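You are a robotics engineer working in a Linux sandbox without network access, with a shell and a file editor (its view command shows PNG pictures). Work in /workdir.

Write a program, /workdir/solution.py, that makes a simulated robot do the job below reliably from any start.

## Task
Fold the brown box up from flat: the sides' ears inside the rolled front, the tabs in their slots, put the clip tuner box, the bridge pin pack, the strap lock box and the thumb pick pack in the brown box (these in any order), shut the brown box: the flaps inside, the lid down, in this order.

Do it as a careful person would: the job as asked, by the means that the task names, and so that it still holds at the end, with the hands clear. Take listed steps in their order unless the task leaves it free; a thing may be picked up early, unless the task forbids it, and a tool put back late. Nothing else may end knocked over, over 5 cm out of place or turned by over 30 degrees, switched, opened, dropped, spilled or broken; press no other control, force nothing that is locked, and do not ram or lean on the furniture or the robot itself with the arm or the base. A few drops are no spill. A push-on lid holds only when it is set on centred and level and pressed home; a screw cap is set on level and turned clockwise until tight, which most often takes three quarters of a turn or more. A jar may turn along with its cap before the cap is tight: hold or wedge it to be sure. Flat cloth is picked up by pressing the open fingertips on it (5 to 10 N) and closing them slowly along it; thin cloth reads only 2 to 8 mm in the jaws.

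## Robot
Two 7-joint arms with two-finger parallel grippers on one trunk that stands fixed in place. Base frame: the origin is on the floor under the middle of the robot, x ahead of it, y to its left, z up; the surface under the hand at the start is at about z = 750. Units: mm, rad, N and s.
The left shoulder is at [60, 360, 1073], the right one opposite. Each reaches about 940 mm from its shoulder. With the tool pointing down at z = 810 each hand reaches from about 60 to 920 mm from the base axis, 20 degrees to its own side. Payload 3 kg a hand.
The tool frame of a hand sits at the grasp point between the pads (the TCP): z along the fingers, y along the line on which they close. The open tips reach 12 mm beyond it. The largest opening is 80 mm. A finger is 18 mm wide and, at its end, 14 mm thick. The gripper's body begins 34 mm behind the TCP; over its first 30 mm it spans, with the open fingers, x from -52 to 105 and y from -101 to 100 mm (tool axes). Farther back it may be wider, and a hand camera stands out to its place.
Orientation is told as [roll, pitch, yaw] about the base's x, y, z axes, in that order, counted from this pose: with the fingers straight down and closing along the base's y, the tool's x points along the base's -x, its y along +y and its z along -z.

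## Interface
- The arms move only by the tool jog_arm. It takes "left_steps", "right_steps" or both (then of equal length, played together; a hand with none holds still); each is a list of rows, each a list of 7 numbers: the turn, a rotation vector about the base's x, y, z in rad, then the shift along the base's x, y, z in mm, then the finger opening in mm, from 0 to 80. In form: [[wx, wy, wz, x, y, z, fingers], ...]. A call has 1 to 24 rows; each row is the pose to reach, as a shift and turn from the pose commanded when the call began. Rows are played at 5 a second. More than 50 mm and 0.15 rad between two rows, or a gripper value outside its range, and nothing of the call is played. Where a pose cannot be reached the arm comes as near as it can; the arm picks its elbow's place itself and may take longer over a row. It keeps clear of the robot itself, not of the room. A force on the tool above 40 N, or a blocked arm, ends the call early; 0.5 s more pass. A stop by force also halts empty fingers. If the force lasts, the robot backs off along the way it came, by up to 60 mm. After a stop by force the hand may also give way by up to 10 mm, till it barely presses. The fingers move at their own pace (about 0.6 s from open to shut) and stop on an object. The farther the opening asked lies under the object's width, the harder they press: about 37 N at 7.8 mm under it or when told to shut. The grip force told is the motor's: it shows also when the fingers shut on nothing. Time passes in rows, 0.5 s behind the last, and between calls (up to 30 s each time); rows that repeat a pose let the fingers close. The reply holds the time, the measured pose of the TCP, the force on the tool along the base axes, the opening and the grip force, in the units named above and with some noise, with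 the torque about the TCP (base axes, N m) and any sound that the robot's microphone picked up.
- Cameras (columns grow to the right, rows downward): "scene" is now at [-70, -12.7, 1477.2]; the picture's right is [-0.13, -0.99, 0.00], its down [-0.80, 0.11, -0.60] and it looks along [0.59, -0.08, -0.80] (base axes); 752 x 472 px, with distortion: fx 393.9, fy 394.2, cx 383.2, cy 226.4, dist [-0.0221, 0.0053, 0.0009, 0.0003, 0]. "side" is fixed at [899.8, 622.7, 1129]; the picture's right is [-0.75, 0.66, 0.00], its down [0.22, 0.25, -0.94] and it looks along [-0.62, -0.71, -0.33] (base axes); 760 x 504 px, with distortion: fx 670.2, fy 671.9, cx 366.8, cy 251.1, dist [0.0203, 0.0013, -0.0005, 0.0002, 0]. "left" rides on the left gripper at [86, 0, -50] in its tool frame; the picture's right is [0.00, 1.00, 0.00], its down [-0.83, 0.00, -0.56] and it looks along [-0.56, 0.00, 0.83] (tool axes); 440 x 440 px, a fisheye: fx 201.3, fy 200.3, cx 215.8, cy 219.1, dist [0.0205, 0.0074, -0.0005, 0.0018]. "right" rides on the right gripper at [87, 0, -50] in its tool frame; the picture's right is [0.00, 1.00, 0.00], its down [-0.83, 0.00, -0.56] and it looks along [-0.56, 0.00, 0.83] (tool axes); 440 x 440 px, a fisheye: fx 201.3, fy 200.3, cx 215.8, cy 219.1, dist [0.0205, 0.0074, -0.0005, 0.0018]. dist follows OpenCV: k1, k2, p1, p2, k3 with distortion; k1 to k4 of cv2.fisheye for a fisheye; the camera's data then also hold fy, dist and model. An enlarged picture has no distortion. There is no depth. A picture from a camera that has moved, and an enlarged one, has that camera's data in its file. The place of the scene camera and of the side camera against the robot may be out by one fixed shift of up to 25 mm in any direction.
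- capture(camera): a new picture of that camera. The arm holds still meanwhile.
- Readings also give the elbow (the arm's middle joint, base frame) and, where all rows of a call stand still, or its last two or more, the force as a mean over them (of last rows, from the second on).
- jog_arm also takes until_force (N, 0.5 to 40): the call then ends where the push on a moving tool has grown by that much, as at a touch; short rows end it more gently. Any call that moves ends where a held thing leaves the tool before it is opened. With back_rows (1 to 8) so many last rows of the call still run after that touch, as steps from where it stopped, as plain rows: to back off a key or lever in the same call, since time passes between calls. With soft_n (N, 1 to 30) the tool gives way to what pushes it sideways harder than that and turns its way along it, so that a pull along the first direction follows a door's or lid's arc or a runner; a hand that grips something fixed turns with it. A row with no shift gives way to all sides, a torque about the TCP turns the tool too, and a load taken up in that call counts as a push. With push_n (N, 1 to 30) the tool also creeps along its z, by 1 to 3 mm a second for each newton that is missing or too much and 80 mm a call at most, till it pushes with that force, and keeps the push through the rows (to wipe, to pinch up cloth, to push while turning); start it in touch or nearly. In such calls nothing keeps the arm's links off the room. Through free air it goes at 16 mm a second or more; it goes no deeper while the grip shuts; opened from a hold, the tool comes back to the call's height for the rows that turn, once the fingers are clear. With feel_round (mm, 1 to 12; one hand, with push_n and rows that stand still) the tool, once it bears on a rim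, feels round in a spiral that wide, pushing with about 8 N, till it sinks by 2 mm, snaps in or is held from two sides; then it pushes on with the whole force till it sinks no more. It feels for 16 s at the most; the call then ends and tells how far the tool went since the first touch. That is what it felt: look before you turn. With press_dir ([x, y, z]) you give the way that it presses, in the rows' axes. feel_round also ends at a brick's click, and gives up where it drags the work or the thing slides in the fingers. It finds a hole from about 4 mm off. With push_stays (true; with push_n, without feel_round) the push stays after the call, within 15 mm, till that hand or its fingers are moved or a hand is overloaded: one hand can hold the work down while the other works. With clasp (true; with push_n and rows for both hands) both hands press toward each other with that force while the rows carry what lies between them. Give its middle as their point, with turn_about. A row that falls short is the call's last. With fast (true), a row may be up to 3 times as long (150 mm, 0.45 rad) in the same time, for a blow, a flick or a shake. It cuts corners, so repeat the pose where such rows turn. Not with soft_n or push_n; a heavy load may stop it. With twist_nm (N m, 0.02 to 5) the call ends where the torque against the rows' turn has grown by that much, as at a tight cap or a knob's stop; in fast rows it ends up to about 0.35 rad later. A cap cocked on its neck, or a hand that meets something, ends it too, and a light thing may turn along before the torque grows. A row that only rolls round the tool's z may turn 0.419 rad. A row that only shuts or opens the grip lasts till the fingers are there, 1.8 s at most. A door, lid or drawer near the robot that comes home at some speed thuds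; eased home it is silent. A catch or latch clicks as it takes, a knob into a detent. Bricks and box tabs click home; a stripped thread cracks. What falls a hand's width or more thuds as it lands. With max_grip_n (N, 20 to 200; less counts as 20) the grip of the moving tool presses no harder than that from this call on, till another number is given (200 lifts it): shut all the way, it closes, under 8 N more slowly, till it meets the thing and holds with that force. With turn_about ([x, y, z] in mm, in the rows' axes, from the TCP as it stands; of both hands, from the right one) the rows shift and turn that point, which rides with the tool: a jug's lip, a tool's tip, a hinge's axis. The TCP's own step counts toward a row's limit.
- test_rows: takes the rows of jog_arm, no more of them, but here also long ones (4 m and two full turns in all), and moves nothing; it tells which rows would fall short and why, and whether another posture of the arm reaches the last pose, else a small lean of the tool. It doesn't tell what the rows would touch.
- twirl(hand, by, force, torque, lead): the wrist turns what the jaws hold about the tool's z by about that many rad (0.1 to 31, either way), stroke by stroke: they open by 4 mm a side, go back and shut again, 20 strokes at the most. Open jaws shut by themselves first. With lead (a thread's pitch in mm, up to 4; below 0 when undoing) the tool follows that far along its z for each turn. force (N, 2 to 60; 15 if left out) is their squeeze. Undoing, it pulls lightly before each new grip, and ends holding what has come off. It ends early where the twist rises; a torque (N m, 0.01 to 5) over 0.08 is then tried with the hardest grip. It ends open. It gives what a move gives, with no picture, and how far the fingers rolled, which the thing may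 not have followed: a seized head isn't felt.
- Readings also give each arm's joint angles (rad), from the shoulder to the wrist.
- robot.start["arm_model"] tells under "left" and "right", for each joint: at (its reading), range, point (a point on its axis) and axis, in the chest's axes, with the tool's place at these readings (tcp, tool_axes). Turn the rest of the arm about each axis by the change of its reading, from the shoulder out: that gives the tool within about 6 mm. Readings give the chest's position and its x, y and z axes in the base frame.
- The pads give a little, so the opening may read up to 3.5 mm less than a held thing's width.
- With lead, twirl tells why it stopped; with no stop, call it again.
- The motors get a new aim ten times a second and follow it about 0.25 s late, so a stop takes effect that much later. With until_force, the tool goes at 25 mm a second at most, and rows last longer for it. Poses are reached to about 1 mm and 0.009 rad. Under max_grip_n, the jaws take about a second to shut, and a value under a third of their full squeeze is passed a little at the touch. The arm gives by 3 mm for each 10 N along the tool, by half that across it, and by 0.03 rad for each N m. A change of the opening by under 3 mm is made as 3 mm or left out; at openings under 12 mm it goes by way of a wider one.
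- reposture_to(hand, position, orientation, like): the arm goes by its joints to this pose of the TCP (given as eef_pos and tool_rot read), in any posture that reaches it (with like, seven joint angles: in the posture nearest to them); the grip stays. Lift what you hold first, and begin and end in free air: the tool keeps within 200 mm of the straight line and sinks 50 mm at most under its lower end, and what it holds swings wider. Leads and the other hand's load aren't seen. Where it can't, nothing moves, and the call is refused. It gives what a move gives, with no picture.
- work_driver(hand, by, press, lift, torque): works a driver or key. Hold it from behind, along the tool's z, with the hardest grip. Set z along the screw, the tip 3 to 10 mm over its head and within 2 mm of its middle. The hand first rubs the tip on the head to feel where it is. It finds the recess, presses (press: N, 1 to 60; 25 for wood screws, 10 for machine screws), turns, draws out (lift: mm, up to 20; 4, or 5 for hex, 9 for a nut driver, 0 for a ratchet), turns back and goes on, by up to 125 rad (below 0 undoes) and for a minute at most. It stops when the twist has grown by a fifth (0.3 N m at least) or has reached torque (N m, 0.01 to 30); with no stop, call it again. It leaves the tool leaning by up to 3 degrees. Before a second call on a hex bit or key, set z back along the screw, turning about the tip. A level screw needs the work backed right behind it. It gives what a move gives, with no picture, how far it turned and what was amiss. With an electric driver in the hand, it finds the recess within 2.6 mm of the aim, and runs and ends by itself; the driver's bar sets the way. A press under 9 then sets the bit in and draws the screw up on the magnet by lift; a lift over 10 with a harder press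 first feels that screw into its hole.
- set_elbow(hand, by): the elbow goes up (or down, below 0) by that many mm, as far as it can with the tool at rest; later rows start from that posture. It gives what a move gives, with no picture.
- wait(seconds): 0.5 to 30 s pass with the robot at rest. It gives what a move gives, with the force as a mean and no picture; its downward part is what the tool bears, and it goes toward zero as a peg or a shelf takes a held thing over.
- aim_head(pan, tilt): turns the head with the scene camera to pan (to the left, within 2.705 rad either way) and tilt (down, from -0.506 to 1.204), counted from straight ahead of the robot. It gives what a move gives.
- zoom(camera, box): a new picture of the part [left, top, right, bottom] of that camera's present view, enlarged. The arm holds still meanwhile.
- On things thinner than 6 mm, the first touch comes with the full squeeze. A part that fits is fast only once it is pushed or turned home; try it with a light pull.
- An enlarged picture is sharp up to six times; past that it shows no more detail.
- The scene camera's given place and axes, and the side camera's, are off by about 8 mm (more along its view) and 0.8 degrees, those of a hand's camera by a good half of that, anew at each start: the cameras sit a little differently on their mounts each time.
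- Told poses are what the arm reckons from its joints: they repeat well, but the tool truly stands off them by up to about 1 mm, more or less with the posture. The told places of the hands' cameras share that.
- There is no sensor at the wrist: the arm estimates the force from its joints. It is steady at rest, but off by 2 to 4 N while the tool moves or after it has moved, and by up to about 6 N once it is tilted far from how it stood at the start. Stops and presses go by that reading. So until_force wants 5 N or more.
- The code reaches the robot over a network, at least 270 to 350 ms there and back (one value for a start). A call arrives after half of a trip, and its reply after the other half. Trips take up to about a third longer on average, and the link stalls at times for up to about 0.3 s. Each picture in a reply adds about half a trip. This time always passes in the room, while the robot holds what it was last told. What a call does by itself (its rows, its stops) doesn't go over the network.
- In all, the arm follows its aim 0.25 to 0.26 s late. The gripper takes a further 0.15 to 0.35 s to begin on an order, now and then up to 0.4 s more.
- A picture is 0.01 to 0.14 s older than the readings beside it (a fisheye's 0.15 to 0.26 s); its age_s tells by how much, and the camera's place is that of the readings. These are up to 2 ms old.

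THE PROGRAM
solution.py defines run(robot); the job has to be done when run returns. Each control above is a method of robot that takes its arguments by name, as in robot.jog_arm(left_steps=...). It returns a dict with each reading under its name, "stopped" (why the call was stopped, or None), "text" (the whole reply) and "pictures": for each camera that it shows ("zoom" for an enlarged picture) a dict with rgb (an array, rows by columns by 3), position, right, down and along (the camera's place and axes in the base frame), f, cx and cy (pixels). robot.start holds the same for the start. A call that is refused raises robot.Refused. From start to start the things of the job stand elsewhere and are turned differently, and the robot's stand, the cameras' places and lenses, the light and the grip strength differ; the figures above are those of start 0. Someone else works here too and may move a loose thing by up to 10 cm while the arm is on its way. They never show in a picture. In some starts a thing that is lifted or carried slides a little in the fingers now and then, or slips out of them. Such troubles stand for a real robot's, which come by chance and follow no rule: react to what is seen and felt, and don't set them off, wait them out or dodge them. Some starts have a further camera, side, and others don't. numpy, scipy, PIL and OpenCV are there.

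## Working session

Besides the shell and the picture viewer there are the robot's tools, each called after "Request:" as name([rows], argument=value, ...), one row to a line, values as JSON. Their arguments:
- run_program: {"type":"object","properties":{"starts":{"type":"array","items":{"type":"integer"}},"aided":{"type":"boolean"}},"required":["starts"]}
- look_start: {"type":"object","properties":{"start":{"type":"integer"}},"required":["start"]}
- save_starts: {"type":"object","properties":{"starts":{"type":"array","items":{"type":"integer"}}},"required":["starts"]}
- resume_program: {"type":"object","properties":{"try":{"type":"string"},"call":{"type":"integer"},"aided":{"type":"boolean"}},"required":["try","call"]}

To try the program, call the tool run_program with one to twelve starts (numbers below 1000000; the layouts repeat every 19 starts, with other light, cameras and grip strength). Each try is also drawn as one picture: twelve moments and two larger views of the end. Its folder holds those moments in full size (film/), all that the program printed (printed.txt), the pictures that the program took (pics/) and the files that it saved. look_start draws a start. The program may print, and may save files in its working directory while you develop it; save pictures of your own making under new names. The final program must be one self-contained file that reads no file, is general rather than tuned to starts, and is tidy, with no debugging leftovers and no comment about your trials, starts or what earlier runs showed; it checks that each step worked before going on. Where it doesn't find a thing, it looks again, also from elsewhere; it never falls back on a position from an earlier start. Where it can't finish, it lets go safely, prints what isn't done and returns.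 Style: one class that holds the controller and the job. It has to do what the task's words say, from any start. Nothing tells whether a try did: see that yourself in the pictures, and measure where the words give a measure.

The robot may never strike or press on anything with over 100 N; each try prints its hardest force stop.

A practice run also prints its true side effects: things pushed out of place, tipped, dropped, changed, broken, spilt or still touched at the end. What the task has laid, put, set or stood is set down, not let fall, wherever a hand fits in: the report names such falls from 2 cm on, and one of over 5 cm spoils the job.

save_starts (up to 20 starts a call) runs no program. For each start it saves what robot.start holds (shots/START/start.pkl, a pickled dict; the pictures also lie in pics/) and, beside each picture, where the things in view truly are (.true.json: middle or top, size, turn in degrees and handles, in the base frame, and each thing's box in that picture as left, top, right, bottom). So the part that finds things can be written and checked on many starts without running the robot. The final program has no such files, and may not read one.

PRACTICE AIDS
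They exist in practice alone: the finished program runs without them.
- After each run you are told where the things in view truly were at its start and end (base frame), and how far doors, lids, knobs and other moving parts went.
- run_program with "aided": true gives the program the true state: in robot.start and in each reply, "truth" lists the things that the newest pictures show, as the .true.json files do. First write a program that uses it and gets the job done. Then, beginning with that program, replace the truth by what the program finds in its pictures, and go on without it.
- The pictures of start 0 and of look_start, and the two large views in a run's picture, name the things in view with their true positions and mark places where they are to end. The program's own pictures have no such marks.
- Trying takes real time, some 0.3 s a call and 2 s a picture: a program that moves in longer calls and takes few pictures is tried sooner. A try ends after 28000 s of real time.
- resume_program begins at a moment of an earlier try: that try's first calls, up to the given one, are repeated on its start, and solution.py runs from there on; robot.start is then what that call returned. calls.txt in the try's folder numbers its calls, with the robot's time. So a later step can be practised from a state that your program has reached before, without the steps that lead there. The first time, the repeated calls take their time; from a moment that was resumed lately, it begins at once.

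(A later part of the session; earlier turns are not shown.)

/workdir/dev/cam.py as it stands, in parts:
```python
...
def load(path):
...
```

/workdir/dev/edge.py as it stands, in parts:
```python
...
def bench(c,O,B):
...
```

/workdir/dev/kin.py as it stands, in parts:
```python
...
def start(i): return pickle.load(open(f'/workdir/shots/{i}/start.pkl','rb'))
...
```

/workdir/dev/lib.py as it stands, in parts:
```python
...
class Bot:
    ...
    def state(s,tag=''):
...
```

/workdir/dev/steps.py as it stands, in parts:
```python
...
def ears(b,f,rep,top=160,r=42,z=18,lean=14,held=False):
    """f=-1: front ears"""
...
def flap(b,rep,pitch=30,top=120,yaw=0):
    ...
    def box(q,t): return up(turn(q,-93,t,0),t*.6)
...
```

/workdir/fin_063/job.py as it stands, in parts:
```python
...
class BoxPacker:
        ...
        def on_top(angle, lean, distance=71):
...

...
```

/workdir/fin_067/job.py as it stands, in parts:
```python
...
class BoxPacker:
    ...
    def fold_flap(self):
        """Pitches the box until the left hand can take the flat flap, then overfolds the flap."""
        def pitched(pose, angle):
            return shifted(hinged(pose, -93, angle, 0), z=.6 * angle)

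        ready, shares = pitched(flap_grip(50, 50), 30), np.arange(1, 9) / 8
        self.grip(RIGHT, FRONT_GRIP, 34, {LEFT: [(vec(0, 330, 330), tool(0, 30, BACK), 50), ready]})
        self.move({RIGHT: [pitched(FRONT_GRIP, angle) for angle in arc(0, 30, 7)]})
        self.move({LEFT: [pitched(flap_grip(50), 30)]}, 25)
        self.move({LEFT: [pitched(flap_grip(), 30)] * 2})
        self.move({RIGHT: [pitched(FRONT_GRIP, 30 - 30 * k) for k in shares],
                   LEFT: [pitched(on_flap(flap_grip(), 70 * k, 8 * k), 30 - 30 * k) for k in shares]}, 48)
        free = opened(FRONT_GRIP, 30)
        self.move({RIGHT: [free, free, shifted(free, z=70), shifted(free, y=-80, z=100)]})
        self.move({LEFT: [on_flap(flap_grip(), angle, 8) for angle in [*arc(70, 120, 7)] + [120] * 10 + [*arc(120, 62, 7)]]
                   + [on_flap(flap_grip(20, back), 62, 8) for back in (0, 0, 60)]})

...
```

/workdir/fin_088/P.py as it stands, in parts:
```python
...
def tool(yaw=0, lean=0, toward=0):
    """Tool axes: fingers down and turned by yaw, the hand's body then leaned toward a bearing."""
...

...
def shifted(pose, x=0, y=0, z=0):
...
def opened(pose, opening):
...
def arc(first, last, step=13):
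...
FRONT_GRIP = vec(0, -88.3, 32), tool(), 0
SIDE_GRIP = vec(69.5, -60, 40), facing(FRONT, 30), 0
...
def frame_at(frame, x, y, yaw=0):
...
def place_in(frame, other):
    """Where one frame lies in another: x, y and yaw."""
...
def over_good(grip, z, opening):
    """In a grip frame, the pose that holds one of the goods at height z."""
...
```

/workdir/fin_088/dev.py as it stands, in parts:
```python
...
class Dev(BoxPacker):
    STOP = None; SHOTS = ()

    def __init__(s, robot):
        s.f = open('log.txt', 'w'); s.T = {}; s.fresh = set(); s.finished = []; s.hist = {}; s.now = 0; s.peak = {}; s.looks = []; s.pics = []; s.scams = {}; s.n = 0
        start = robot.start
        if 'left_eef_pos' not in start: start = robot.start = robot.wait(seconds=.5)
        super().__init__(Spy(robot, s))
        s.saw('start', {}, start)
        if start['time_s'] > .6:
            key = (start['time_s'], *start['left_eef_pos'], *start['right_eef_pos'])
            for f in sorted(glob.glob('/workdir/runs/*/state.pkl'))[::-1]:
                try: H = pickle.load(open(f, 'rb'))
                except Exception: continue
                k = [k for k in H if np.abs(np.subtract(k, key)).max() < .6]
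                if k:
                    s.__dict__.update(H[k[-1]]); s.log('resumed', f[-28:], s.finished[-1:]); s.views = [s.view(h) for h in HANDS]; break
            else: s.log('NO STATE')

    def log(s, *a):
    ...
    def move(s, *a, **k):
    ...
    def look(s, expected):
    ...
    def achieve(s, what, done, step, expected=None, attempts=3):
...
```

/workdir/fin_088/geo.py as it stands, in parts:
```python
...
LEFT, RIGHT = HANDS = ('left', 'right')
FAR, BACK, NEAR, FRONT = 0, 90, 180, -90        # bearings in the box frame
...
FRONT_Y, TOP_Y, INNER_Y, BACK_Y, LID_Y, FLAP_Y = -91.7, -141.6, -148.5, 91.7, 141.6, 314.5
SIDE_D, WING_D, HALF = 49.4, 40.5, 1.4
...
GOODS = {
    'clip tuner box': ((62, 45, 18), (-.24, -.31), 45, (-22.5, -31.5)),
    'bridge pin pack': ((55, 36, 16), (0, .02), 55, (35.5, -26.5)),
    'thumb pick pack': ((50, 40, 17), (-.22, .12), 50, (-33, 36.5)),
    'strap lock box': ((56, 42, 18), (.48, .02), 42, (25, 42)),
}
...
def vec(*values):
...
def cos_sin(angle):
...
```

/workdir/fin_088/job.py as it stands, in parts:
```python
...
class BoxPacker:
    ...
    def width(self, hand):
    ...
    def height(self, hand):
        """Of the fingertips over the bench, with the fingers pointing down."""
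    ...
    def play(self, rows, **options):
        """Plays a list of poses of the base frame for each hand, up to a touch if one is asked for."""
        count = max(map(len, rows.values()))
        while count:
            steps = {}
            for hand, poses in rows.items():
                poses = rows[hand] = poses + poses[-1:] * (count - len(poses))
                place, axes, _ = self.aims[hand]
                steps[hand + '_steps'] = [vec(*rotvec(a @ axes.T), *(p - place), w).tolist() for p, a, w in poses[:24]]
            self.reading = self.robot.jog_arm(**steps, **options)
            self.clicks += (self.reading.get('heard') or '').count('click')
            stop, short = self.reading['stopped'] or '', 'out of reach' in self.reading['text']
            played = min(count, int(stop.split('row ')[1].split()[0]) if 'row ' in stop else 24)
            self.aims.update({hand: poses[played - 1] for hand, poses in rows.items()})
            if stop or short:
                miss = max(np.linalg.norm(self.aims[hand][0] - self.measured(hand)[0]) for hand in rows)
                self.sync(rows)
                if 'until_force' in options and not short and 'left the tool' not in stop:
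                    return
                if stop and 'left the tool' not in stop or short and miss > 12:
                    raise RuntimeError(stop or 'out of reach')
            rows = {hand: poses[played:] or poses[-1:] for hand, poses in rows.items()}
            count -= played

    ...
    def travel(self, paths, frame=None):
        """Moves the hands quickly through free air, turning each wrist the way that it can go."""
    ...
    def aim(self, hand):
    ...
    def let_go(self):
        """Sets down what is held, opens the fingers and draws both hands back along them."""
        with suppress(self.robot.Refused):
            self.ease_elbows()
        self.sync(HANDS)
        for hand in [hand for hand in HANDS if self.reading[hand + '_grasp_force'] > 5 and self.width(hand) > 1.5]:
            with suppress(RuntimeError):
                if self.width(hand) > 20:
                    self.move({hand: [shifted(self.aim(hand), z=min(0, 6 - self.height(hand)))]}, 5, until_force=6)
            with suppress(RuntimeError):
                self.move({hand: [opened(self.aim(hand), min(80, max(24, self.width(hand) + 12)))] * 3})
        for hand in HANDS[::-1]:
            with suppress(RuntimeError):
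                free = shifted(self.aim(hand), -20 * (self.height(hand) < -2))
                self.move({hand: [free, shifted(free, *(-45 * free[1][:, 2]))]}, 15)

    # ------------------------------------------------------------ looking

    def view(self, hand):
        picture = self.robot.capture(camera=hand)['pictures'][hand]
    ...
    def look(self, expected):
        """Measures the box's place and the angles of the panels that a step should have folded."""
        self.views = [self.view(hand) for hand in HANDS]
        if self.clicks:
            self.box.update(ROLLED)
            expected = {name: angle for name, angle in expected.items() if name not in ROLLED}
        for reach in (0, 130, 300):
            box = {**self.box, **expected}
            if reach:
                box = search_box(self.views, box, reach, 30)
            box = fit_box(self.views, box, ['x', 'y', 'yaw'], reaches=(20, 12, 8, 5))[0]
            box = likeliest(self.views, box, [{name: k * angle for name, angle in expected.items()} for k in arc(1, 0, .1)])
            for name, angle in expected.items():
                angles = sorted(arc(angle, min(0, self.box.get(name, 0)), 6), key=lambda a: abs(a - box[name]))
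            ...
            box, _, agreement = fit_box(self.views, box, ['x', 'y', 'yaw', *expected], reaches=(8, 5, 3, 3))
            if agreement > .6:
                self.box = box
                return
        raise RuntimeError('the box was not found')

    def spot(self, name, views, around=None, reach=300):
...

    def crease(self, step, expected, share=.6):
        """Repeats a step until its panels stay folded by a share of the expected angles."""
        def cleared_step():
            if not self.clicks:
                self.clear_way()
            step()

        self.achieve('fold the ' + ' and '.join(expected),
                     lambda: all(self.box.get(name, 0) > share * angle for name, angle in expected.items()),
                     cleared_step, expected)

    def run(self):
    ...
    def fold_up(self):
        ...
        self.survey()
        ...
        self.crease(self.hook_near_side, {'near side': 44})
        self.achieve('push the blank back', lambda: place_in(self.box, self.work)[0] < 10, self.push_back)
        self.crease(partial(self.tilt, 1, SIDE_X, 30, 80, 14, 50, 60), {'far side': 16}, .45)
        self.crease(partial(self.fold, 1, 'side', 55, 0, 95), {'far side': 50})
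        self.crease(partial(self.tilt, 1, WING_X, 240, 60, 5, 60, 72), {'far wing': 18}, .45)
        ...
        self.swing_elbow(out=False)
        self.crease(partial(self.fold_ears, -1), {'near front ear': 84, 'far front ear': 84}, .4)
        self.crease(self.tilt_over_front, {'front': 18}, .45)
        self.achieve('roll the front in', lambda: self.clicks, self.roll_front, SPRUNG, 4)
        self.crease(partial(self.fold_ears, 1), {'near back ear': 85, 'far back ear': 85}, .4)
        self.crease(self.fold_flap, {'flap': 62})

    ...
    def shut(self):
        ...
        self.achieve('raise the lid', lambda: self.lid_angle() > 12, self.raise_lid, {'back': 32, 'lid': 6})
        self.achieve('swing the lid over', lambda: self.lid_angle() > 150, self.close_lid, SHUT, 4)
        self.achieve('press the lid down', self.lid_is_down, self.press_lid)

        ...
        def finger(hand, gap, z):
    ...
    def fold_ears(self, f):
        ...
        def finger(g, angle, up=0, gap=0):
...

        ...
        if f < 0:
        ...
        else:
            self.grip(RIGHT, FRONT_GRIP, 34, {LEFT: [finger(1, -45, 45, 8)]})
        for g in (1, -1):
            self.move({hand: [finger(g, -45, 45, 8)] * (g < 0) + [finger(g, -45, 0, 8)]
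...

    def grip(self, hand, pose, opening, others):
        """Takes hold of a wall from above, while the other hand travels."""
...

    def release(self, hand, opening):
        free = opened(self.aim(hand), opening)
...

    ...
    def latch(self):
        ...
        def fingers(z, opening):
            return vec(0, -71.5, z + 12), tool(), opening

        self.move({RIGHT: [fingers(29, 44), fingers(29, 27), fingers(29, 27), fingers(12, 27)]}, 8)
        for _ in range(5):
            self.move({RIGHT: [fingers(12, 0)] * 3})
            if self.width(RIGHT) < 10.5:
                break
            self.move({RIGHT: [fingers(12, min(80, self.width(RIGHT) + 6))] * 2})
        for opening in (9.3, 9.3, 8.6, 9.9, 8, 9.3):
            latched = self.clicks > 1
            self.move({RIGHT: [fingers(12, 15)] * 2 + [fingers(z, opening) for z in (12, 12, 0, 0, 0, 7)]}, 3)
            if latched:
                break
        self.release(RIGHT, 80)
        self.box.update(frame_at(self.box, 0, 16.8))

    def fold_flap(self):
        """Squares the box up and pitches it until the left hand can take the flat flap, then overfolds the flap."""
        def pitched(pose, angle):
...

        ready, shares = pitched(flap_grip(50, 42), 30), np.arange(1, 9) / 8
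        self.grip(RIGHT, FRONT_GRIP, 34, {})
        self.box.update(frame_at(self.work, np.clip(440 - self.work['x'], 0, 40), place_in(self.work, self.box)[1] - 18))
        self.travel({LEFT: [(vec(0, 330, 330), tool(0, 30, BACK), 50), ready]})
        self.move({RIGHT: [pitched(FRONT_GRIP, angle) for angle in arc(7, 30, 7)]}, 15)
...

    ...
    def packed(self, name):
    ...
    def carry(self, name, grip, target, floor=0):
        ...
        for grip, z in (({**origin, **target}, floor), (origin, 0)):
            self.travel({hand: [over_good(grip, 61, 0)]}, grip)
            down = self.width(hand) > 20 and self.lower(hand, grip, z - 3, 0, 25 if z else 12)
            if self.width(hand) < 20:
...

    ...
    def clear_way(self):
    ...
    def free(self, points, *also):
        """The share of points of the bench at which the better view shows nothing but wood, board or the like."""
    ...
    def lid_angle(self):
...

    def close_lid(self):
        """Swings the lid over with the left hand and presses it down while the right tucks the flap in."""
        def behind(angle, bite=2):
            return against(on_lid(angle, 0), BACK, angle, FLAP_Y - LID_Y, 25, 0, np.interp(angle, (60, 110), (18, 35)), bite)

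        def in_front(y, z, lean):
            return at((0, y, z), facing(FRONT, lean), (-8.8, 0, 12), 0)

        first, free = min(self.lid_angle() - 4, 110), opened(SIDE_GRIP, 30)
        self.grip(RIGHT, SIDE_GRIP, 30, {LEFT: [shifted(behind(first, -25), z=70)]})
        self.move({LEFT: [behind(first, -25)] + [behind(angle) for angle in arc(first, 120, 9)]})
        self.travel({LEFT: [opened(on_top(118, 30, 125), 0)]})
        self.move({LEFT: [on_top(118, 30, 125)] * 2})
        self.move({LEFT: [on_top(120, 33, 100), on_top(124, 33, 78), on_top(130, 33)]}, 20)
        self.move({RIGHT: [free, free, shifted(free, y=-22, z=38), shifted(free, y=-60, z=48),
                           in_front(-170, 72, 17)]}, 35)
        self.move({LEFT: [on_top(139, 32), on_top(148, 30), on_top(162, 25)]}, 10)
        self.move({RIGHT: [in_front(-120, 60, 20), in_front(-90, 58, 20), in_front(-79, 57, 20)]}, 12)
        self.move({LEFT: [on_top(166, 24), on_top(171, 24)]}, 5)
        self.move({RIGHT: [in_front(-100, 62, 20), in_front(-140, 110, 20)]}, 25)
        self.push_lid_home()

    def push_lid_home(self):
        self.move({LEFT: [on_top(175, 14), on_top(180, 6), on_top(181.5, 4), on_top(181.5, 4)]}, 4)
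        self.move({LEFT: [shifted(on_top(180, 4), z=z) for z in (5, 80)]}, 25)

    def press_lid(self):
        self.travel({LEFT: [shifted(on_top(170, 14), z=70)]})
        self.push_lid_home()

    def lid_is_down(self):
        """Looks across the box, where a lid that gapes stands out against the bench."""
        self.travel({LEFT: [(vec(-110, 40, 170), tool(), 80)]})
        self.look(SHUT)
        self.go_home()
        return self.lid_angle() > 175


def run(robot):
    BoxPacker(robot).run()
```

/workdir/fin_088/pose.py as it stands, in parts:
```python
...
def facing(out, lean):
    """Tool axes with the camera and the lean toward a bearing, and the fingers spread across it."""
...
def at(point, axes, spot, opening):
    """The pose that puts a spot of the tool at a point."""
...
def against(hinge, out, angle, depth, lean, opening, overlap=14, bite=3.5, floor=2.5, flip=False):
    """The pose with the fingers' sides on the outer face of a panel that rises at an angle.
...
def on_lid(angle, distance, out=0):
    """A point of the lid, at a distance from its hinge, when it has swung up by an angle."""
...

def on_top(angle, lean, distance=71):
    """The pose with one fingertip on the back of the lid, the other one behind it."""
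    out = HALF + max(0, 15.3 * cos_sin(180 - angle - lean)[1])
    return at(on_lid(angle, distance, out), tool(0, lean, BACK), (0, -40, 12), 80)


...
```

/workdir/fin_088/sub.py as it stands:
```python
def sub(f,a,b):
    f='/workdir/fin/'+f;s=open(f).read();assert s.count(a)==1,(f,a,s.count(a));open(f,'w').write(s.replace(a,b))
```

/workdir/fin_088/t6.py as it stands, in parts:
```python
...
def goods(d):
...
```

```bash
cd /workdir/fin; cat > /tmp/e1.py <<'E'
from sub import sub
sub('job.py', """                    raise RuntimeError(stop or 'out of reach')
""", """                    raise RuntimeError(stop or 'out of reach')
                played -= bool(stop)
""")
sub('job.py', """        for hand in [hand for hand in HANDS if self.reading[hand + '_grasp_force'] > 5 and self.width(hand) > 1.5]:
""", """        for hand in [hand for hand in HANDS if 1.5 < self.width(hand) < 14 or self.reading[hand + '_grasp_force'] > 5
                     and self.width(hand) > 1.5]:
""")
sub('job.py', """                self.move({hand: [free, shifted(free, *(-45 * free[1][:, 2]))]}, 15)
""", """                self.move({hand: [free, shifted(free, *(-45 * free[1][:, 2]))]}, 15)
        if 'lid' in self.box:
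            with suppress(RuntimeError):
                self.move({LEFT: [shifted(self.aim(LEFT), z=max(0, 250 - self.height(LEFT)))]})
""")
sub('job.py', '''    def crease(self, step, expected, share=.6):
        """Repeats a step until its panels stay folded by a share of the expected angles."""
        def cleared_step():
            if not self.clicks:
                self.clear_way()
            step()

        self.achieve('fold the ' + ' and '.join(expected),
                     lambda: all(self.box.get(name, 0) > share * angle for name, angle in expected.items()),
                     cleared_step, expected)
''', '''    def crease(self, step, expected, share=.6, must_finish=False):
        """Repeats a step until its panels stay folded by a share of the expected angles."""
        def cleared_step():
            nonlocal must_finish
            if not self.clicks:
                self.clear_way()
            step()
            must_finish = False

        def folded():
            return not must_finish and all(self.box.get(name, 0) > share * angle for name, angle in expected.items())

        self.achieve('fold the ' + ' and '.join(expected), folded, cleared_step, expected)
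''')
sub('job.py', "'far front ear': 84}, .4)", "'far front ear': 84}, .4, True)")
sub('job.py', "'far back ear': 85}, .4)", "'far back ear': 85}, .4, True)")
sub('job.py', """< 10, self.push_back)
""", """< 10, self.push_back)
        self.work = frame_at(self.work, 0, place_in(self.work, self.box)[1])
""")
sub('job.py', """            self.grip(RIGHT, FRONT_GRIP, 34, {LEFT: [finger(1, -45, 45, 8)]})
""", """            self.square_up(10)
            self.travel({LEFT: [finger(1, -45, 45, 8)]})
""")
sub('job.py', '''    def release(self, hand, opening):''', '''    def square_up(self, deeper):
        """Takes the box by its rolled front and slides it to its place, or that much deeper into the bench."""
        self.grip(RIGHT, FRONT_GRIP, 34, {})
        self.box.update(frame_at(self.work, deeper, 0))
        self.move({RIGHT: [FRONT_GRIP]}, 15)

    def release(self, hand, opening):''')
sub('job.py', '''        """Squares the box up and pitches it until the left hand can take the flat flap, then overfolds the flap."""''',
'''        """Pitches the box until the left hand can take the flat flap, then overfolds the flap."""''')
sub('job.py', """        self.grip(RIGHT, FRONT_GRIP, 34, {})
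        self.box.update(frame_at(self.work, np.clip(440 - self.work['x'], 0, 40), place_in(self.work, self.box)[1] - 18))
""", """        self.square_up(np.clip(440 - self.work['x'], 0, 40))
""")
sub('job.py', "self.square_up(10)", "self.square_up(0)")
sub('job.py', '''        for opening in (9.3, 9.3, 8.6, 9.9, 8, 9.3):
            latched = self.clicks > 1
            self.move({RIGHT: [fingers(12, 15)] * 2 + [fingers(z, opening) for z in (12, 12, 0, 0, 0, 7)]}, 3)
            if latched:
                break
''', '''        for depth, opening in ((2, 9.3), (1, 9.3), (0, 8.6), (0, 9.9), (0, 8)):
            if self.clicks < 2:
                press(depth, opening)
        press(0, 15)
''')
sub('job.py', '''            return vec(0, -71.5, z + 12), tool(), opening

''', '''            return vec(0, -71.5, z + 12), tool(), opening

        def press(depth, opening):
            with suppress(RuntimeError):
                self.move({RIGHT: [fingers(12, 15)] * 2 + [fingers(z, opening) for z in (12, 12, depth, depth, depth, 7)]}, 3)

''')
sub('job.py', '''        first, free = min(self.lid_angle() - 4, 110), opened(SIDE_GRIP, 30)
        self.grip(RIGHT, SIDE_GRIP, 30, {LEFT: [shifted(behind(first, -25), z=70)]})
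        self.move({LEFT: [behind(first, -25)] + [behind(angle) for angle in arc(first, 120, 9)]})
        self.travel({LEFT: [opened(on_top(118, 30, 125), 0)]})
        self.move({LEFT: [on_top(118, 30, 125)] * 2})
        self.move({LEFT: [on_top(120, 33, 100), on_top(124, 33, 78), on_top(130, 33)]}, 20)
''', '''        first, free = min(self.lid_angle() - 4, 110), opened(SIDE_GRIP, 30)
        if self.box['lid'] < 22:
            self.grip(RIGHT, SIDE_GRIP, 30, {LEFT: [shifted(behind(first, -25), z=70)]})
            self.move({LEFT: [behind(first, -25)] + [behind(angle) for angle in arc(first, 120, 9)]})
            self.travel({LEFT: [opened(on_top(118, 30, 125), 0)]})
            self.move({LEFT: [on_top(118, 30, 125)] * 2})
            over, down = ((120, 33, 100), (124, 33, 78), (130, 33)), ((139, 32), (148, 30), (162, 25))
        else:
            self.grip(RIGHT, SIDE_GRIP, 30, {LEFT: [shifted(on_top(50, 33, 45), y=140)]})
            self.move({LEFT: [on_top(50, 33, 45)]})
            over, down = ((100, 33, 10), (128, 33, 6)), ((150, 32, 18), (160, 28, 45), (162, 25))
        self.move({LEFT: [on_top(*pose) for pose in over]}, 15)
''')
sub('job.py', """        self.move({LEFT: [on_top(139, 32), on_top(148, 30), on_top(162, 25)]}, 10)
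        self.move({RIGHT: [in_front(-120, 60, 20), in_front(-90, 58, 20), in_front(-79, 57, 20)]}, 12)
""", """        self.move({LEFT: [on_top(*pose) for pose in down]}, 10)
        self.move({RIGHT: [in_front(-120, 63, 20), in_front(-90, 61, 20), in_front(-79, 60, 20)]}, 12)
""")
sub('job.py', """            self.travel({hand: [over_good(grip, 61, 0)]}, grip)
            down =""", """            self.travel({hand: [over_good(grip, 61, 0)]}, grip)
            down =""")
sub('dev.py', """            else: s.log('NO STATE')
""", """            else:
                H = pickle.load(open(f'/workdir/runs/{s.SRC}/state.pkl', 'rb')); aims = s.aims
                s.__dict__.update([v for k, v in H.items() if k[0] <= start['time_s']][-1]); s.aims = aims
                s.log('resumed loosely', s.finished[-1:]); s.PRE()
""")
sub('dev.py', "    STOP = None; SHOTS = ()\n", "    STOP = SRC = None; SHOTS = ()\n\n    def PRE(s): s.look({})\n")
E
python3 /tmp/e1.py; cat mk.sh; ./mk.sh dev "Dev.SRC='088_start15'; Dev.SHOTS=('close_lid',); Dev.PRE=lambda s: s.look(SHUT)"
```

```text
#!/bin/bash
# mk.sh            -> final program;  mk.sh dev ["python lines"] -> with the logging subclass
cd /workdir/fin; cat geo.py see.py pose.py job.py > P.py
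if [ "$1" = dev ]; then (cat P.py dev.py; echo "$2") > ../solution.py; else cp P.py ../solution.py; fi
python3 -c "import ast;ast.parse(open('/workdir/solution.py').read())"; wc -l ../solution.py
1594 ../solution.pyTraceback (most recent call last):
  File "/tmp/e1.py", line 1, in <module>
    from sub import sub
ModuleNotFoundError: No module named 'sub'
```

Request:
resume_program(try="088_start15", call=333, aided=true)

```text
start 15: the program ran to its end; ended at 749 s after 26 calls; force stops 2, the hardest at 50 N; side effects: none; picture: runs/089_start15/film.png
truly, at the start (base frame, mm): brown box middle [527.0, -47.0, 751.0], turned 13.0 degrees; clip tuner box middle [432.0, -263.0, 759.0], turned -83.0 degrees; brown box inside top [527.0, -46.0, 753.0], turned 13.0 degrees; bridge pin pack middle [434.0, 388.0, 758.0], turned 17.0 degrees; strap lock box middle [591.0, -343.0, 759.0], turned -127.0 degrees; thumb pick pack middle [574.0, 342.0, 758.0], turned -75.0 degrees; cross screwdriver middle [695.0, 270.0, 765.0], turned -97.0 degrees; brown box right lid wing middle [558.0, 197.0, 751.0], turned to 0.0 degrees (shut 90.0, open 0.0); brown box left front ear middle [462.0, -183.0, 751.0], turned to -0.0 degrees (shut 90.0, open 0.0); brown box right back ear middle [593.0, 87.0, 751.0], turned to 0.0 degrees (shut 90.0, open 0.0); largest hex key middle [777.0, 280.0, 765.0], turned to -0.0 degrees (shut 0.0, open 180.0); brown box inner wall middle [566.0, -216.0, 751.0], turned to 0.0 degrees (shut 90.0, open 0.0); brown box wall top middle [560.0, -189.0, 751.0], turned to -0.0 degrees (shut 90.0, open 0.0); brown box lid middle [477.0, 175.0, 751.0], turned to 0.0 degrees (shut 90.0, open 0.0); second hex key middle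 [783.0, 286.0, 765.0], turned to -0.0 degrees (shut 0.0, open 180.0); brown box front wall middle [553.0, -161.0, 751.0], turned to -0.0 degrees (shut 90.0, open 0.0)
truly, at the end (base frame, mm): brown box middle [467.0, -77.0, 751.0], turned 2.0 degrees; clip tuner box middle [444.0, -112.0, 762.0], turned -177.0 degrees; brown box inside top [467.0, -75.0, 753.0], turned 2.0 degrees; bridge pin pack middle [504.0, -105.0, 761.0], turned 92.0 degrees; strap lock box middle [495.0, -56.0, 762.0], turned -174.0 degrees; thumb pick pack middle [423.0, -66.0, 761.0], turned -87.0 degrees; brown box left side middle [397.0, -79.0, 777.0], turned to 88.8 degrees (shut 90.0, open 0.0); brown box left lid wing middle [398.0, 35.0, 872.0], turned to 86.7 degrees (shut 90.0, open 0.0); brown box left front ear middle [429.0, -166.0, 777.0], turned to 89.7 degrees (shut 90.0, open 0.0); brown box wall top middle [469.0, -165.0, 802.0], turned to 85.3 degrees (shut 90.0, open 0.0); brown box left back ear middle [423.0, 9.0, 777.0], turned to 92.8 degrees (shut 90.0, open 0.0); brown box lid flap middle [464.0, 40.0, 964.0], turned to 63.8 degrees (shut 90.0, open 0.0); brown box inner wall middle [469.0, -162.0, 777.0], turned to 93.9 degrees (shut 90.0, open 0.0); brown box front wall middle [469.0, -169.0, 777.0], turned to 89.4 degrees (shut 90.0, open 0.0); brown box lid middle [463.0, 56.0, 868.0], turned to 51.6 degrees (shut 90.0, open 0.0); brown box right front ear middle [509.0, -164.0, 777.0], turned to 89.6 degrees (shut 90.0, open 0.0)
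truly, parts that move: brown box right lid wing turns from 90 (shut) to 0 (open) degrees: 0 at the start, -0.1 to 172 on the way, 93.2 at the end; brown box left front ear turns from 90 (shut) to 0 (open) degrees: -0 at the start, -58.1 to 153.1 on the way, 89.7 at the end; brown box right back ear turns from 90 (shut) to 0 (open) degrees: 0 at the start, -56.1 to 104.5 on the way, 90.2 at the end; largest hex key turns from 0 (shut) to 180 (open) degrees: -0 at the start, -0 to -0 on the way, -0 at the end; brown box inner wall turns from 90 (shut) to 0 (open) degrees: 0 at the start, 0 to 104.8 on the way, 93.9 at the end; brown box wall top turns from 90 (shut) to 0 (open) degrees: -0 at the start, -0 to 97.6 on the way, 85.3 at the end; brown box lid turns from 90 (shut) to 0 (open) degrees: 0 at the start, -2.4 to 98.1 on the way, 51.6 at the end; second hex key turns from 0 (shut) to 180 (open) degrees: -0 at the start, -0 to -0 on the way, -0 at the end
Not done: folding the box up, packing the goods, shutting the box (the flat box was not found).
```

```bash
cd /workdir/fin; PYTHONPATH=. python3 /tmp/e1.py && ./mk.sh dev "Dev.SRC='088_start15'; Dev.SHOTS=('close_lid',); Dev.PRE=lambda s: s.look(SHUT)"
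```

```text
1623 ../solution.py
```

Request:
resume_program(try="088_start15", call=333, aided=true)

```text
start 15: the program ran to its end; ended at 719 s after 14 calls; force stops 0; side effects: none; picture: runs/090_start15/film.png
truly, at the start (base frame, mm): brown box middle [527.0, -47.0, 751.0], turned 13.0 degrees; clip tuner box middle [432.0, -263.0, 759.0], turned -83.0 degrees; brown box inside top [527.0, -46.0, 753.0], turned 13.0 degrees; bridge pin pack middle [434.0, 388.0, 758.0], turned 17.0 degrees; strap lock box middle [591.0, -343.0, 759.0], turned -127.0 degrees; thumb pick pack middle [574.0, 342.0, 758.0], turned -75.0 degrees; cross screwdriver middle [695.0, 270.0, 765.0], turned -97.0 degrees; brown box right lid wing middle [558.0, 197.0, 751.0], turned to 0.0 degrees (shut 90.0, open 0.0); brown box left front ear middle [462.0, -183.0, 751.0], turned to -0.0 degrees (shut 90.0, open 0.0); brown box right back ear middle [593.0, 87.0, 751.0], turned to 0.0 degrees (shut 90.0, open 0.0); largest hex key middle [777.0, 280.0, 765.0], turned to -0.0 degrees (shut 0.0, open 180.0); brown box inner wall middle [566.0, -216.0, 751.0], turned to 0.0 degrees (shut 90.0, open 0.0); brown box wall top middle [560.0, -189.0, 751.0], turned to -0.0 degrees (shut 90.0, open 0.0); brown box lid middle [477.0, 175.0, 751.0], turned to 0.0 degrees (shut 90.0, open 0.0); second hex key middle [783.0, 286.0, 765.0], turned to -0.0 degrees (shut 0.0, open 180.0); brown box front wall middle [553.0, -161.0, 751.0], turned to -0.0 degrees (shut 90.0, open 0.0)
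truly, at the end (base frame, mm): brown box middle [467.0, -77.0, 751.0], turned 2.0 degrees; clip tuner box middle [444.0, -112.0, 762.0], turned -177.0 degrees; brown box inside top [467.0, -75.0, 753.0], turned 2.0 degrees; bridge pin pack middle [504.0, -105.0, 761.0], turned 92.0 degrees; strap lock box middle [495.0, -56.0, 762.0], turned -174.0 degrees; thumb pick pack middle [423.0, -66.0, 761.0], turned -87.0 degrees; brown box wall top middle [469.0, -165.0, 802.0], turned to 85.3 degrees (shut 90.0, open 0.0); brown box front wall middle [469.0, -169.0, 777.0], turned to 89.4 degrees (shut 90.0, open 0.0); brown box inner wall middle [469.0, -162.0, 777.0], turned to 93.9 degrees (shut 90.0, open 0.0); brown box right side middle [536.0, -75.0, 777.0], turned to 89.7 degrees (shut 90.0, open 0.0); cross screwdriver middle [695.0, 270.0, 765.0], turned -97.0 degrees; brown box lid middle [463.0, 56.0, 868.0], turned to 51.6 degrees (shut 90.0, open 0.0); brown box left side middle [397.0, -79.0, 777.0], turned to 88.8 degrees (shut 90.0, open 0.0); brown box lid flap middle [464.0, 40.0, 964.0], turned to 63.8 degrees (shut 90.0, open 0.0); brown box right lid wing middle [527.0, 39.0, 872.0], turned to 93.2 degrees (shut 90.0, open 0.0); rusty stripped screw middle [709.0, 419.0, 753.0], turned 39.0 degrees
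truly, parts that move: brown box right lid wing turns from 90 (shut) to 0 (open) degrees: 0 at the start, 0 to 93.2 on the way, 93.2 at the end; brown box left front ear turns from 90 (shut) to 0 (open) degrees: -0 at the start, -0 to -0 on the way, -0 at the end; brown box right back ear turns from 90 (shut) to 0 (open) degrees: 0 at the start, 0 to 0 on the way, 0 at the end; largest hex key turns from 0 (shut) to 180 (open) degrees: -0 at the start, -0 to -0 on the way, -0 at the end; brown box inner wall turns from 90 (shut) to 0 (open) degrees: 0 at the start, 0 to 93.9 on the way, 93.9 at the end; brown box wall top turns from 90 (shut) to 0 (open) degrees: -0 at the start, -0 to 85.3 on the way, 85.3 at the end; brown box lid turns from 90 (shut) to 0 (open) degrees: 0 at the start, 0 to 51.6 on the way, 51.6 at the end; second hex key turns from 0 (shut) to 180 (open) degrees: -0 at the start, -0 to -0 on the way, -0 at the end
Not done: packing the goods, shutting the box (the goods do not stay in the box).
```

```bash
cd /workdir/fin; python3 show.py - | cut -c1-220
```

```text
== 090_start15
resumed loosely ['raise the lid 32,6']
 695.7 at(102,-78,2.0) moved(3,-9,2.0) err(1.7,-0.8,-0.1) ba=34 li=49/52 fl=47/64 q0.83 F2,1 
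  shot 1 end fr=89 to=85 in=94 li=52 fl=64 fs=90 fw=93 ns=89 [-2.  1.  1.] 0.0
END 718.4 4
```

```bash
cd /workdir/fin; cat > /tmp/e2.py <<'E'
from sub import sub
sub('job.py', """            if agreement > .6:
                self.box = box
""", """            if agreement > .6:
                self.goods.update({name: frame_at(box, *place_in(self.box, self.goods[name]))
                                   for name in GOODS if self.packed(name)})
                self.box = box
""")
E
PYTHONPATH=. python3 /tmp/e2.py && ./mk.sh dev "Dev.SRC='088_start15'; Dev.SHOTS=('close_lid',); Dev.PRE=lambda s: s.look(SHUT)"
```

```text
1625 ../solution.py
```

Request:
resume_program(try="088_start15", call=333, aided=true)

```text
start 15: the program ran to its end; ended at 856 s after 95 calls; force stops 0; side effects: order box on the floor; order pins on the floor; picture: runs/091_start15/film.png
truly, at the start (base frame, mm): brown box middle [527.0, -47.0, 751.0], turned 13.0 degrees; clip tuner box middle [432.0, -263.0, 759.0], turned -83.0 degrees; brown box inside top [527.0, -46.0, 753.0], turned 13.0 degrees; bridge pin pack middle [434.0, 388.0, 758.0], turned 17.0 degrees; strap lock box middle [591.0, -343.0, 759.0], turned -127.0 degrees; thumb pick pack middle [574.0, 342.0, 758.0], turned -75.0 degrees; cross screwdriver middle [695.0, 270.0, 765.0], turned -97.0 degrees; brown box right lid wing middle [558.0, 197.0, 751.0], turned to 0.0 degrees (shut 90.0, open 0.0); brown box left front ear middle [462.0, -183.0, 751.0], turned to -0.0 degrees (shut 90.0, open 0.0); brown box right back ear middle [593.0, 87.0, 751.0], turned to 0.0 degrees (shut 90.0, open 0.0); largest hex key middle [777.0, 280.0, 765.0], turned to -0.0 degrees (shut 0.0, open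 180.0); brown box inner wall middle [566.0, -216.0, 751.0], turned to 0.0 degrees (shut 90.0, open 0.0); brown box wall top middle [560.0, -189.0, 751.0], turned to -0.0 degrees (shut 90.0, open 0.0); brown box lid middle [477.0, 175.0, 751.0], turned to 0.0 degrees (shut 90.0, open 0.0); second hex key middle [783.0, 286.0, 765.0], turned to -0.0 degrees (shut 0.0, open 180.0); brown box front wall middle [553.0, -161.0, 751.0], turned to -0.0 degrees (shut 90.0, open 0.0)
truly, at the end (base frame, mm): brown box middle [399.0, -401.0, 70.0], turned 91.0 degrees; clip tuner box middle [445.0, -436.0, 27.0], turned 99.0 degrees; brown box inside top [397.0, -403.0, 71.0], turned 91.0 degrees; bridge pin pack middle [309.0, -510.0, 8.0], turned 40.0 degrees; strap lock box middle [450.0, -474.0, 11.0], turned -99.0 degrees; thumb pick pack middle [406.0, -626.0, 25.0], turned -168.0 degrees; marker pen middle [687.0, -10.0, 759.0], turned -99.0 degrees; felt oiling block middle [762.0, 30.0, 763.0], turned 18.0 degrees; felt polishing block middle [780.0, 120.0, 763.0], turned -18.0 degrees; cross screwdriver middle [695.0, 270.0, 765.0], turned -97.0 degrees; largest hex key middle [777.0, 280.0, 765.0], turned to -0.0 degrees (shut 0.0, open 180.0); folding hex key set middle [785.0, 280.0, 761.0], turned -78.0 degrees; microfibre cloth middle [787.0, -252.0, 753.0], its own corners [[652.0, -140.0, 753.0], [673.0, -378.0, 754.0], [914.0, -359.0, 753.0], [893.0, -122.0, 753.0]], 100% lying open; cork mat middle [905.0, -20.0, 752.0], turned -90.0 degrees
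truly, parts that move: brown box right lid wing turns from 90 (shut) to 0 (open) degrees: 0 at the start, 0 to 93.2 on the way, 91.7 at the end; brown box left front ear turns from 90 (shut) to 0 (open) degrees: -0 at the start, -0 to -0 on the way, -0 at the end; brown box right back ear turns from 90 (shut) to 0 (open) degrees: 0 at the start, 0 to 127.7 on the way, 90.1 at the end; largest hex key turns from 0 (shut) to 180 (open) degrees: -0 at the start, -0 to -0 on the way, -0 at the end; brown box inner wall turns from 90 (shut) to 0 (open) degrees: 0 at the start, 0 to 93.9 on the way, 93.9 at the end; brown box wall top turns from 90 (shut) to 0 (open) degrees: -0 at the start, -0 to 85.3 on the way, 85.2 at the end; brown box lid turns from 90 (shut) to 0 (open) degrees: 0 at the start, 0 to 77.5 on the way, 77.5 at the end; second hex key turns from 0 (shut) to 180 (open) degrees: -0 at the start, -0 to -0 on the way, -0 at the end
Trouble while trying to swing the lid over: the box was not found
Not done: shutting the box (the box was not found).
```

```bash
cd /workdir/fin; python3 show.py - | cut -c1-220
```

```text
== 091_start15
resumed loosely ['raise the lid 32,6']
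 695.7 at(102,-78,1.8) moved(3,-8,1.8) err(1.5,-0.8,-0.2) ba=34 li=49/52 fl=47/64 q0.83 F2,1 
  shot 1 close_lid fr=89 to=85 in=94 ba=37 li=51 fs=90 fw=93 fbe=90 nw=87 nbe=93 [0. 1. 2.] 0.0
     l[  0 216  41] w79.9 F[-2  3 -2] q[-0.8  0.8  0.9  2.6 -0.8  0.   0.7] r[ 69 -60  41] w2.7 F[2 2 0] q[ 2.2 -1.2 -2.   2.2 -1.2  0.5 -0.7]
  shot 2 close_lid fr=89 to=85 in=94 ba=72 li=57 fs=90 fw=93 fbe=122 nw=84 nbe=132 [ 1. -3.  1.] 0.0
     l[  1 139  52] w79.9 F[-2  6  5] q[-0.6  0.8  0.9  2.5 -0.7 -0.   0.8] r[ 71 -63  41] w2.7 F[ 5 -3  1] q[ 2.2 -1.2 -2.   2.2 -1.2  0.6 -0.7]
  shot 3 close_lid fr=89 to=85 in=94 ba=73 li=56 fs=90 fw=93 fbe=121 nw=84 nbe=131 [ 1. -3.  1.] 0.0
     l[  1 137  52] w79.9 F[-1  4  6] q[-0.5  0.8  0.8  2.5 -0.7 -0.   0.8] r[   0 -182   81] w0.0 F[2 1 0] q[ 1.8 -1.  -1.9  2.6 -1.2  0.7 -0.7]
  shot 4 close_lid fr=89 to=85 in=94 ba=60 li=60 fs=90 fw=93 fbe=90 nw=84 nbe=93 [ -0. -85.   1.] 0.0
     l[ 0 67 69] w79.9 F[ 0  1 -2] q[-0.3  0.7  0.8  2.3 -0.7  0.1  1. ] r[   0 -181   81] w0.0 F[2 0 0] q[ 1.8 -1.  -1.9  2.6 -1.2  0.7 -0.7]
  shot 5 close_lid fr=89 to=85 in=94 ba=56 li=61 fs=90 fw=93 fbe=90 ns=89 nbe=93 [ -0. -89.   1.] 0.0
     l[ 0 67 69] w79.7 F[ 0  1 -2] q[-0.3  0.7  0.8  2.3 -0.7  0.1  1. ] r[  0 -91  69] w0.0 F[1 1 1] q[ 2.  -1.  -1.9  2.5 -1.3  0.6 -0.5]
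  shot 6 close_lid to=85 in=94 ba=44 li=71 fs=90 fw=93 fbe=90 ns=89 nw=84 nbe=93 [  -1. -100.    1.] -1.0
     l[ 1 65 62] w79.9 F[0 5 5] q[-0.2  0.7  0.8  2.3 -0.7  0.1  1. ] r[  0 -91  69] w0.0 F[1 1 0] q[ 2.  -1.  -1.9  2.5 -1.3  0.6 -0.5]
  shot 7 close_lid fr=89 to=85 in=94 ba=44 li=72 fl=58 fw=93 fbe=90 nw=84 nbe=93 [  -1. -100.    1.] 0.0
     l[ 1 65 61] w79.9 F[0 4 3] q[-0.2  0.7  0.8  2.3 -0.7  0.1  1.1] r[   0 -152  119] w0.0 F[2 2 0] q[ 1.7 -1.  -1.7  2.6 -1.1  0.7 -0.7]
 748.8 at(105,-205,2.0) moved(-0,-127,0.2) err(1.1,-0.8,-0.1) ba=44 li=44/52 fl=47/58 q0.69 F8,6 
  shot 8 close_lid fr=89 to=85 in=94 ba=37 li=52 fs=90 fw=93 fbe=90 nw=84 nbe=92 [-0. -0.  1.] 0.0
     l[  0 215  43] w79.9 F[-3  2 -2] q[-0.4  0.9  0.8  2.3 -1.   0.   1.2] r[ 69 -59  40] w2.7 F[0 2 2] q[ 1.9 -1.2 -2.   2.3 -1.1  0.7 -1. ]
  shot 9 close_lid fr=89 to=85 in=94 ba=66 li=56 fs=90 fw=93 fbe=90 nw=80 nbe=92 [ 1. -6.  1.] 1.0
     l[  1 140  53] w78.3 F[-5 15  7] q[-0.2  0.9  0.8  2.2 -1.   0.   1.3] r[ 71 -64  40] w2.7 F[  4 -10   2] q[ 1.9 -1.2 -2.   2.3 -1.1  0.7 -1. ]
  shot 10 close_lid fr=89 to=85 in=94 ba=67 li=56 fs=90 fw=93 fbe=90 nw=79 nbe=92 [  0. -12.   1.] 1.0
     l[  1 136  53] w79.9 F[-2  5  6] q[-0.2  0.9  0.8  2.2 -1.   0.   1.3] r[   0 -181   82] w0.0 F[1 2 0] q[ 1.5 -1.  -1.8  2.5 -1.1  0.8 -1.1]
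  shot 11 close_lid fr=89 to=85 in=94 ba=61 li=60 fs=90 fw=93 fbe=90 nw=79 nbe=92 [  0. -84.   1.] 0.0
     l[ 0 66 70] w79.9 F[-2  2 -3] q[-0.   0.9  0.8  2.  -0.9  0.3  1.4] r[   0 -181   82] w0.0 F[0 2 1] q[ 1.5 -1.  -1.8  2.5 -1.1  0.8 -1.1]
  shot 12 close_lid fr=89 to=85 in=94 ba=56 li=61 fs=90 fw=93 fbe=90 ns=89 nbe=92 [ -0. -88.   1.] 0.0
     l[ 0 66 70] w79.7 F[-1  4 -2] q[-0.   0.9  0.8  2.  -0.9  0.3  1.4] r[ -1 -90  69] w0.0 F[ 2  1 -1] q[ 1.7 -1.  -1.9  2.6 -1.2  0.7 -0.9]
  shot 13 close_lid to=85 in=94 ba=46 li=71 fs=90 fw=93 fbe=90 ns=89 nw=79 nbe=92 [ -1. -99.   1.] 0.0
     l[ 1 63 64] w79.9 F[-2  7  7] q[ 0.   0.9  0.8  2.  -0.9  0.3  1.4] r[ -1 -90  69] w0.0 F[2 1 0] q[ 1.7 -1.  -1.9  2.6 -1.2  0.7 -0.9]
  shot 14 close_lid fr=89 to=85 in=94 ba=45 li=71 fl=54 fw=93 fbe=90 nw=79 nbe=92 [  -1. -100.    1.] 0.0
     l[ 1 63 64] w79.9 F[-1  5  6] q[ 0.   0.9  0.8  2.  -0.9  0.3  1.4] r[   0 -152  119] w0.0 F[1 1 0] q[ 1.4 -1.  -1.7  2.6 -1.   0.9 -1. ]
 784.8 at(109,-332,2.2) moved(-1,-128,0.2) err(0.6,-0.5,0.2) ba=45 li=47/52 fl=47/54 nw=90/78 q0.67 F17,10 
  shot 15 close_lid fr=89 to=85 in=94 ba=37 li=52 fs=90 fw=93 fbe=90 nw=78 nbe=92 [ 0. -1.  1.] 0.0
     l[  0 214  41] w79.9 F[-1  1 -3] q[ 0.1  0.8  0.7  2.1 -0.4 -0.   0.9] r[ 69 -59  40] w2.7 F[1 1 1] q[ 1.6 -1.3 -2.   2.3 -1.   0.8 -1.3]
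  shot 16 close_lid fr=89 to=85 in=94 ba=73 li=57 fs=90 fw=92 fbe=101 nw=55 nbe=92 [ 0. -4.  1.] 0.0
     l[  0 136  53] w79.9 F[-4  5  7] q[ 0.3  0.9  0.6  1.9 -0.4  0.   1. ] r[ 70 -62  40] w2.7 F[ 3 -6 -1] q[ 1.6 -1.3 -2.   2.3 -1.   0.8 -1.3]
  shot 17 close_lid fr=89 to=85 in=94 ba=74 li=57 fs=90 fw=92 fbe=99 nw=54 nbe=92 [ 0. -4.  1.] 1.0
     l[  0 135  52] w79.9 F[-2  2  6] q[ 0.3  0.9  0.6  1.9 -0.4  0.   1. ] r[   0 -182   81] w0.0 F[1 2 1] q[ 1.3 -1.1 -1.8  2.4 -1.   1.  -1.4]
  shot 18 close_lid fr=89 to=85 in=94 ba=60 li=62 fs=90 fw=92 fbe=90 ns=89 nbe=92 [ -1. -83.   0.] 0.0
     l[ 0 66 69] w79.9 F[-2  1 -1] q[ 0.5  0.9  0.5  1.6 -0.4  0.4  1.1] r[   0 -181   81] w0.0 F[2 2 0] q[ 1.3 -1.1 -1.8  2.4 -1.   1.  -1.4]
  shot 19 close_lid to=85 in=94 ba=53 li=57 fs=90 fw=92 fbe=90 ns=89 nw=71 nbe=92 [ -1. -92.  -1.] 0.0
     l[ 0 66 69] w79.7 F[-2  1 -2] q[ 0.5  0.9  0.5  1.6 -0.4  0.4  1.1] r[  0 -91  69] w0.0 F[2 1 1] q[ 1.4 -1.1 -1.9  2.5 -1.1  0.8 -1.2]
  shot 20 close_lid to=85 in=94 ba=50 li=64 fs=90 fw=92 fbe=90 ns=89 nw=71 nbe=92 [  -0. -103.    1.] 0.0
     l[ 0 63 59] w79.7 F[-2  2 -2] q[ 0.5  1.   0.5  1.6 -0.4  0.4  1.1] r[  0 -91  69] w0.0 F[2 1 1] q[ 1.4 -1.1 -1.9  2.5 -1.1  0.8 -1.2]
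  shot 21 close_lid fr=89 to=85 in=94 ba=48 li=67 fl=59 fs=90 fbe=90 ns=89 nbe=92 [  -0. -103.    1.] 0.0
     l[ 0 63 59] w79.9 F[-2  2 -2] q[ 0.5  1.   0.5  1.6 -0.4  0.4  1.1] r[   0 -152  118] w0.0 F[1 1 0] q[ 1.2 -1.1 -1.7  2.4 -0.9  1.  -1.4]
  ! 816.4 push_lid_home:1439 heard: thud, thud, thud, thud
 822.4 at(109,-332,2.2) moved(0,0,0.0) err(67.2,-77.8,-88.8) ba=45 li=47 fl=47 q0.00 F9,6 
 838.7 at(109,-332,2.2) moved(0,0,0.0) err(67.2,-77.8,-88.8) ba=45 li=47 fl=47 q0.00 F4,2 
  shot 22 end [ -79.  -66. -680.] 89.0
END 854.9 27
```

```bash
cd /workdir/fin; cat > /tmp/e3.py <<'E'
from sub import sub
s=open('job.py').read()
a=s.index("    def close_lid(self):"); b=s.index("    def lid_is_down(self):")
s=s[:a]+'''    def close_lid(self):
        """Swings the lid over with the left hand and presses it down while the right tucks the flap in."""
        top = self.swing_lid() if self.box['lid'] < 22 else self.swing_creased_lid()
        self.move({LEFT: [top(148, 30), top(162, 25)]}, 10)
        for z in (60, 63):
            with suppress(RuntimeError):
                self.move({RIGHT: [fingertip(FRONT, y, z + up, 20) for y, up in ((-120, 3), (-90, 1), (-79, 0))]}, 12)
                break
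        self.move({LEFT: [top(166, 24), top(171, 24)]}, 5)
        self.move({RIGHT: [fingertip(FRONT, -100, 64, 20), fingertip(FRONT, -140, 110, 20)]}, 25)
        self.push_lid_home(top)

    def swing_lid(self):
        """Swings the lid past upright by its far end and catches it by its back; gives the left hand's poses on it."""
        def behind(angle, bite=2):
            return against(on_lid(angle, 0), BACK, angle, FLAP_Y - LID_Y, 25, 0, np.interp(angle, (60, 110), (18, 35)), bite)

        first, free = min(self.lid_angle() - 4, 110), opened(SIDE_GRIP, 30)
        self.grip(RIGHT, SIDE_GRIP, 30, {LEFT: [shifted(behind(first, -25), z=70)]})
        self.move({LEFT: [behind(first, -25)] + [behind(angle) for angle in arc(first, 120, 9)]})
        self.travel({LEFT: [opened(on_top(118, 30, 125), 0)]})
        self.move({LEFT: [on_top(118, 30, 125)] * 2})
        self.move({LEFT: [on_top(120, 33, 100), on_top(124, 33, 78), on_top(130, 33)]}, 20)
        self.move({RIGHT: [free, free, shifted(free, y=-22, z=38), shifted(free, y=-60, z=48),
                           fingertip(FRONT, -170, 72, 17)]}, 35)
        self.move({LEFT: [on_top(139, 32)]}, 10)
        return on_top

    def swing_creased_lid(self):
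        """Pushes the back wall upright by itself, so that the wings of a lid that has been shut before clear the ears."""
        top = partial(on_top, astride=False)
        self.square_up(np.clip(440 - self.work['x'], 0, 40))
        self.release(RIGHT, 30)
        self.travel({LEFT: [fingertip(BACK, 290, 50, 45)], RIGHT: [fingertip(FRONT, -120, 80, 30)]})
        self.move({LEFT: [fingertip(BACK, 150, 45, 45)], RIGHT: [fingertip(FRONT, -110, 32, 30), fingertip(FRONT, -93, 30, 30)]}, 25)
        self.move({LEFT: [fingertip(BACK, y, z, 45) for y, z in ((91, 45), (91, 50))] + [top(142, 42, 8), top(144, 32)]}, 8)
        self.move({RIGHT: [fingertip(FRONT, -130, 35, 30), fingertip(FRONT, -170, 72, 17)]}, 35)
        return top

    def push_lid_home(self, top):
        self.move({LEFT: [top(175, 14), top(180, 6), top(181.5, 4), top(181.5, 4)]}, 4)
        self.move({LEFT: [shifted(top(180, 4), z=z) for z in (5, 80)]}, 25)

    def press_lid(self):
        self.travel({LEFT: [shifted(on_top(170, 14), z=70)]})
        self.push_lid_home(on_top)

'''+s[b:]
open('job.py','w').write(s)
sub('pose.py','''def on_top(angle, lean, distance=71):
    """The pose with one fingertip on the back of the lid, the other one behind it."""
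    out = HALF + max(0, 15.3 * cos_sin(180 - angle - lean)[1])
    return at(on_lid(angle, distance, out), tool(0, lean, BACK), (0, -40, 12), 80)
''','''def on_top(angle, lean, distance=71, astride=True):
    """The pose with one fingertip on the back of the lid and the other one behind it, or with both together."""
    point = on_lid(angle, distance, HALF + max(0, 15.3 * cos_sin(180 - angle - lean)[1]))
    return at(point, tool(0, lean, BACK), (0, -40, 12), 80) if astride else at(point, facing(BACK, lean), (8.8, 0, 12), 0)


def fingertip(out, y, z, lean):
    """The pose with the shut fingers coming from the front or the back, their leading edge at a point."""
    return at((0, y, z), facing(out, lean), (-8.8, 0, 12), 0)
''')
E
PYTHONPATH=. python3 /tmp/e3.py && sed -i "s/self.close_lid, SHUT, 4)/self.close_lid, SHUT)/" job.py && ./mk.sh dev "Dev.SRC='088_start15'; Dev.SHOTS=('close_lid','swing_creased_lid','push_lid_home'); Dev.PRE=lambda s: s.look(SHUT)
Dev.achieve.__defaults__=(None,1)"
```

```text
1642 ../solution.py
```

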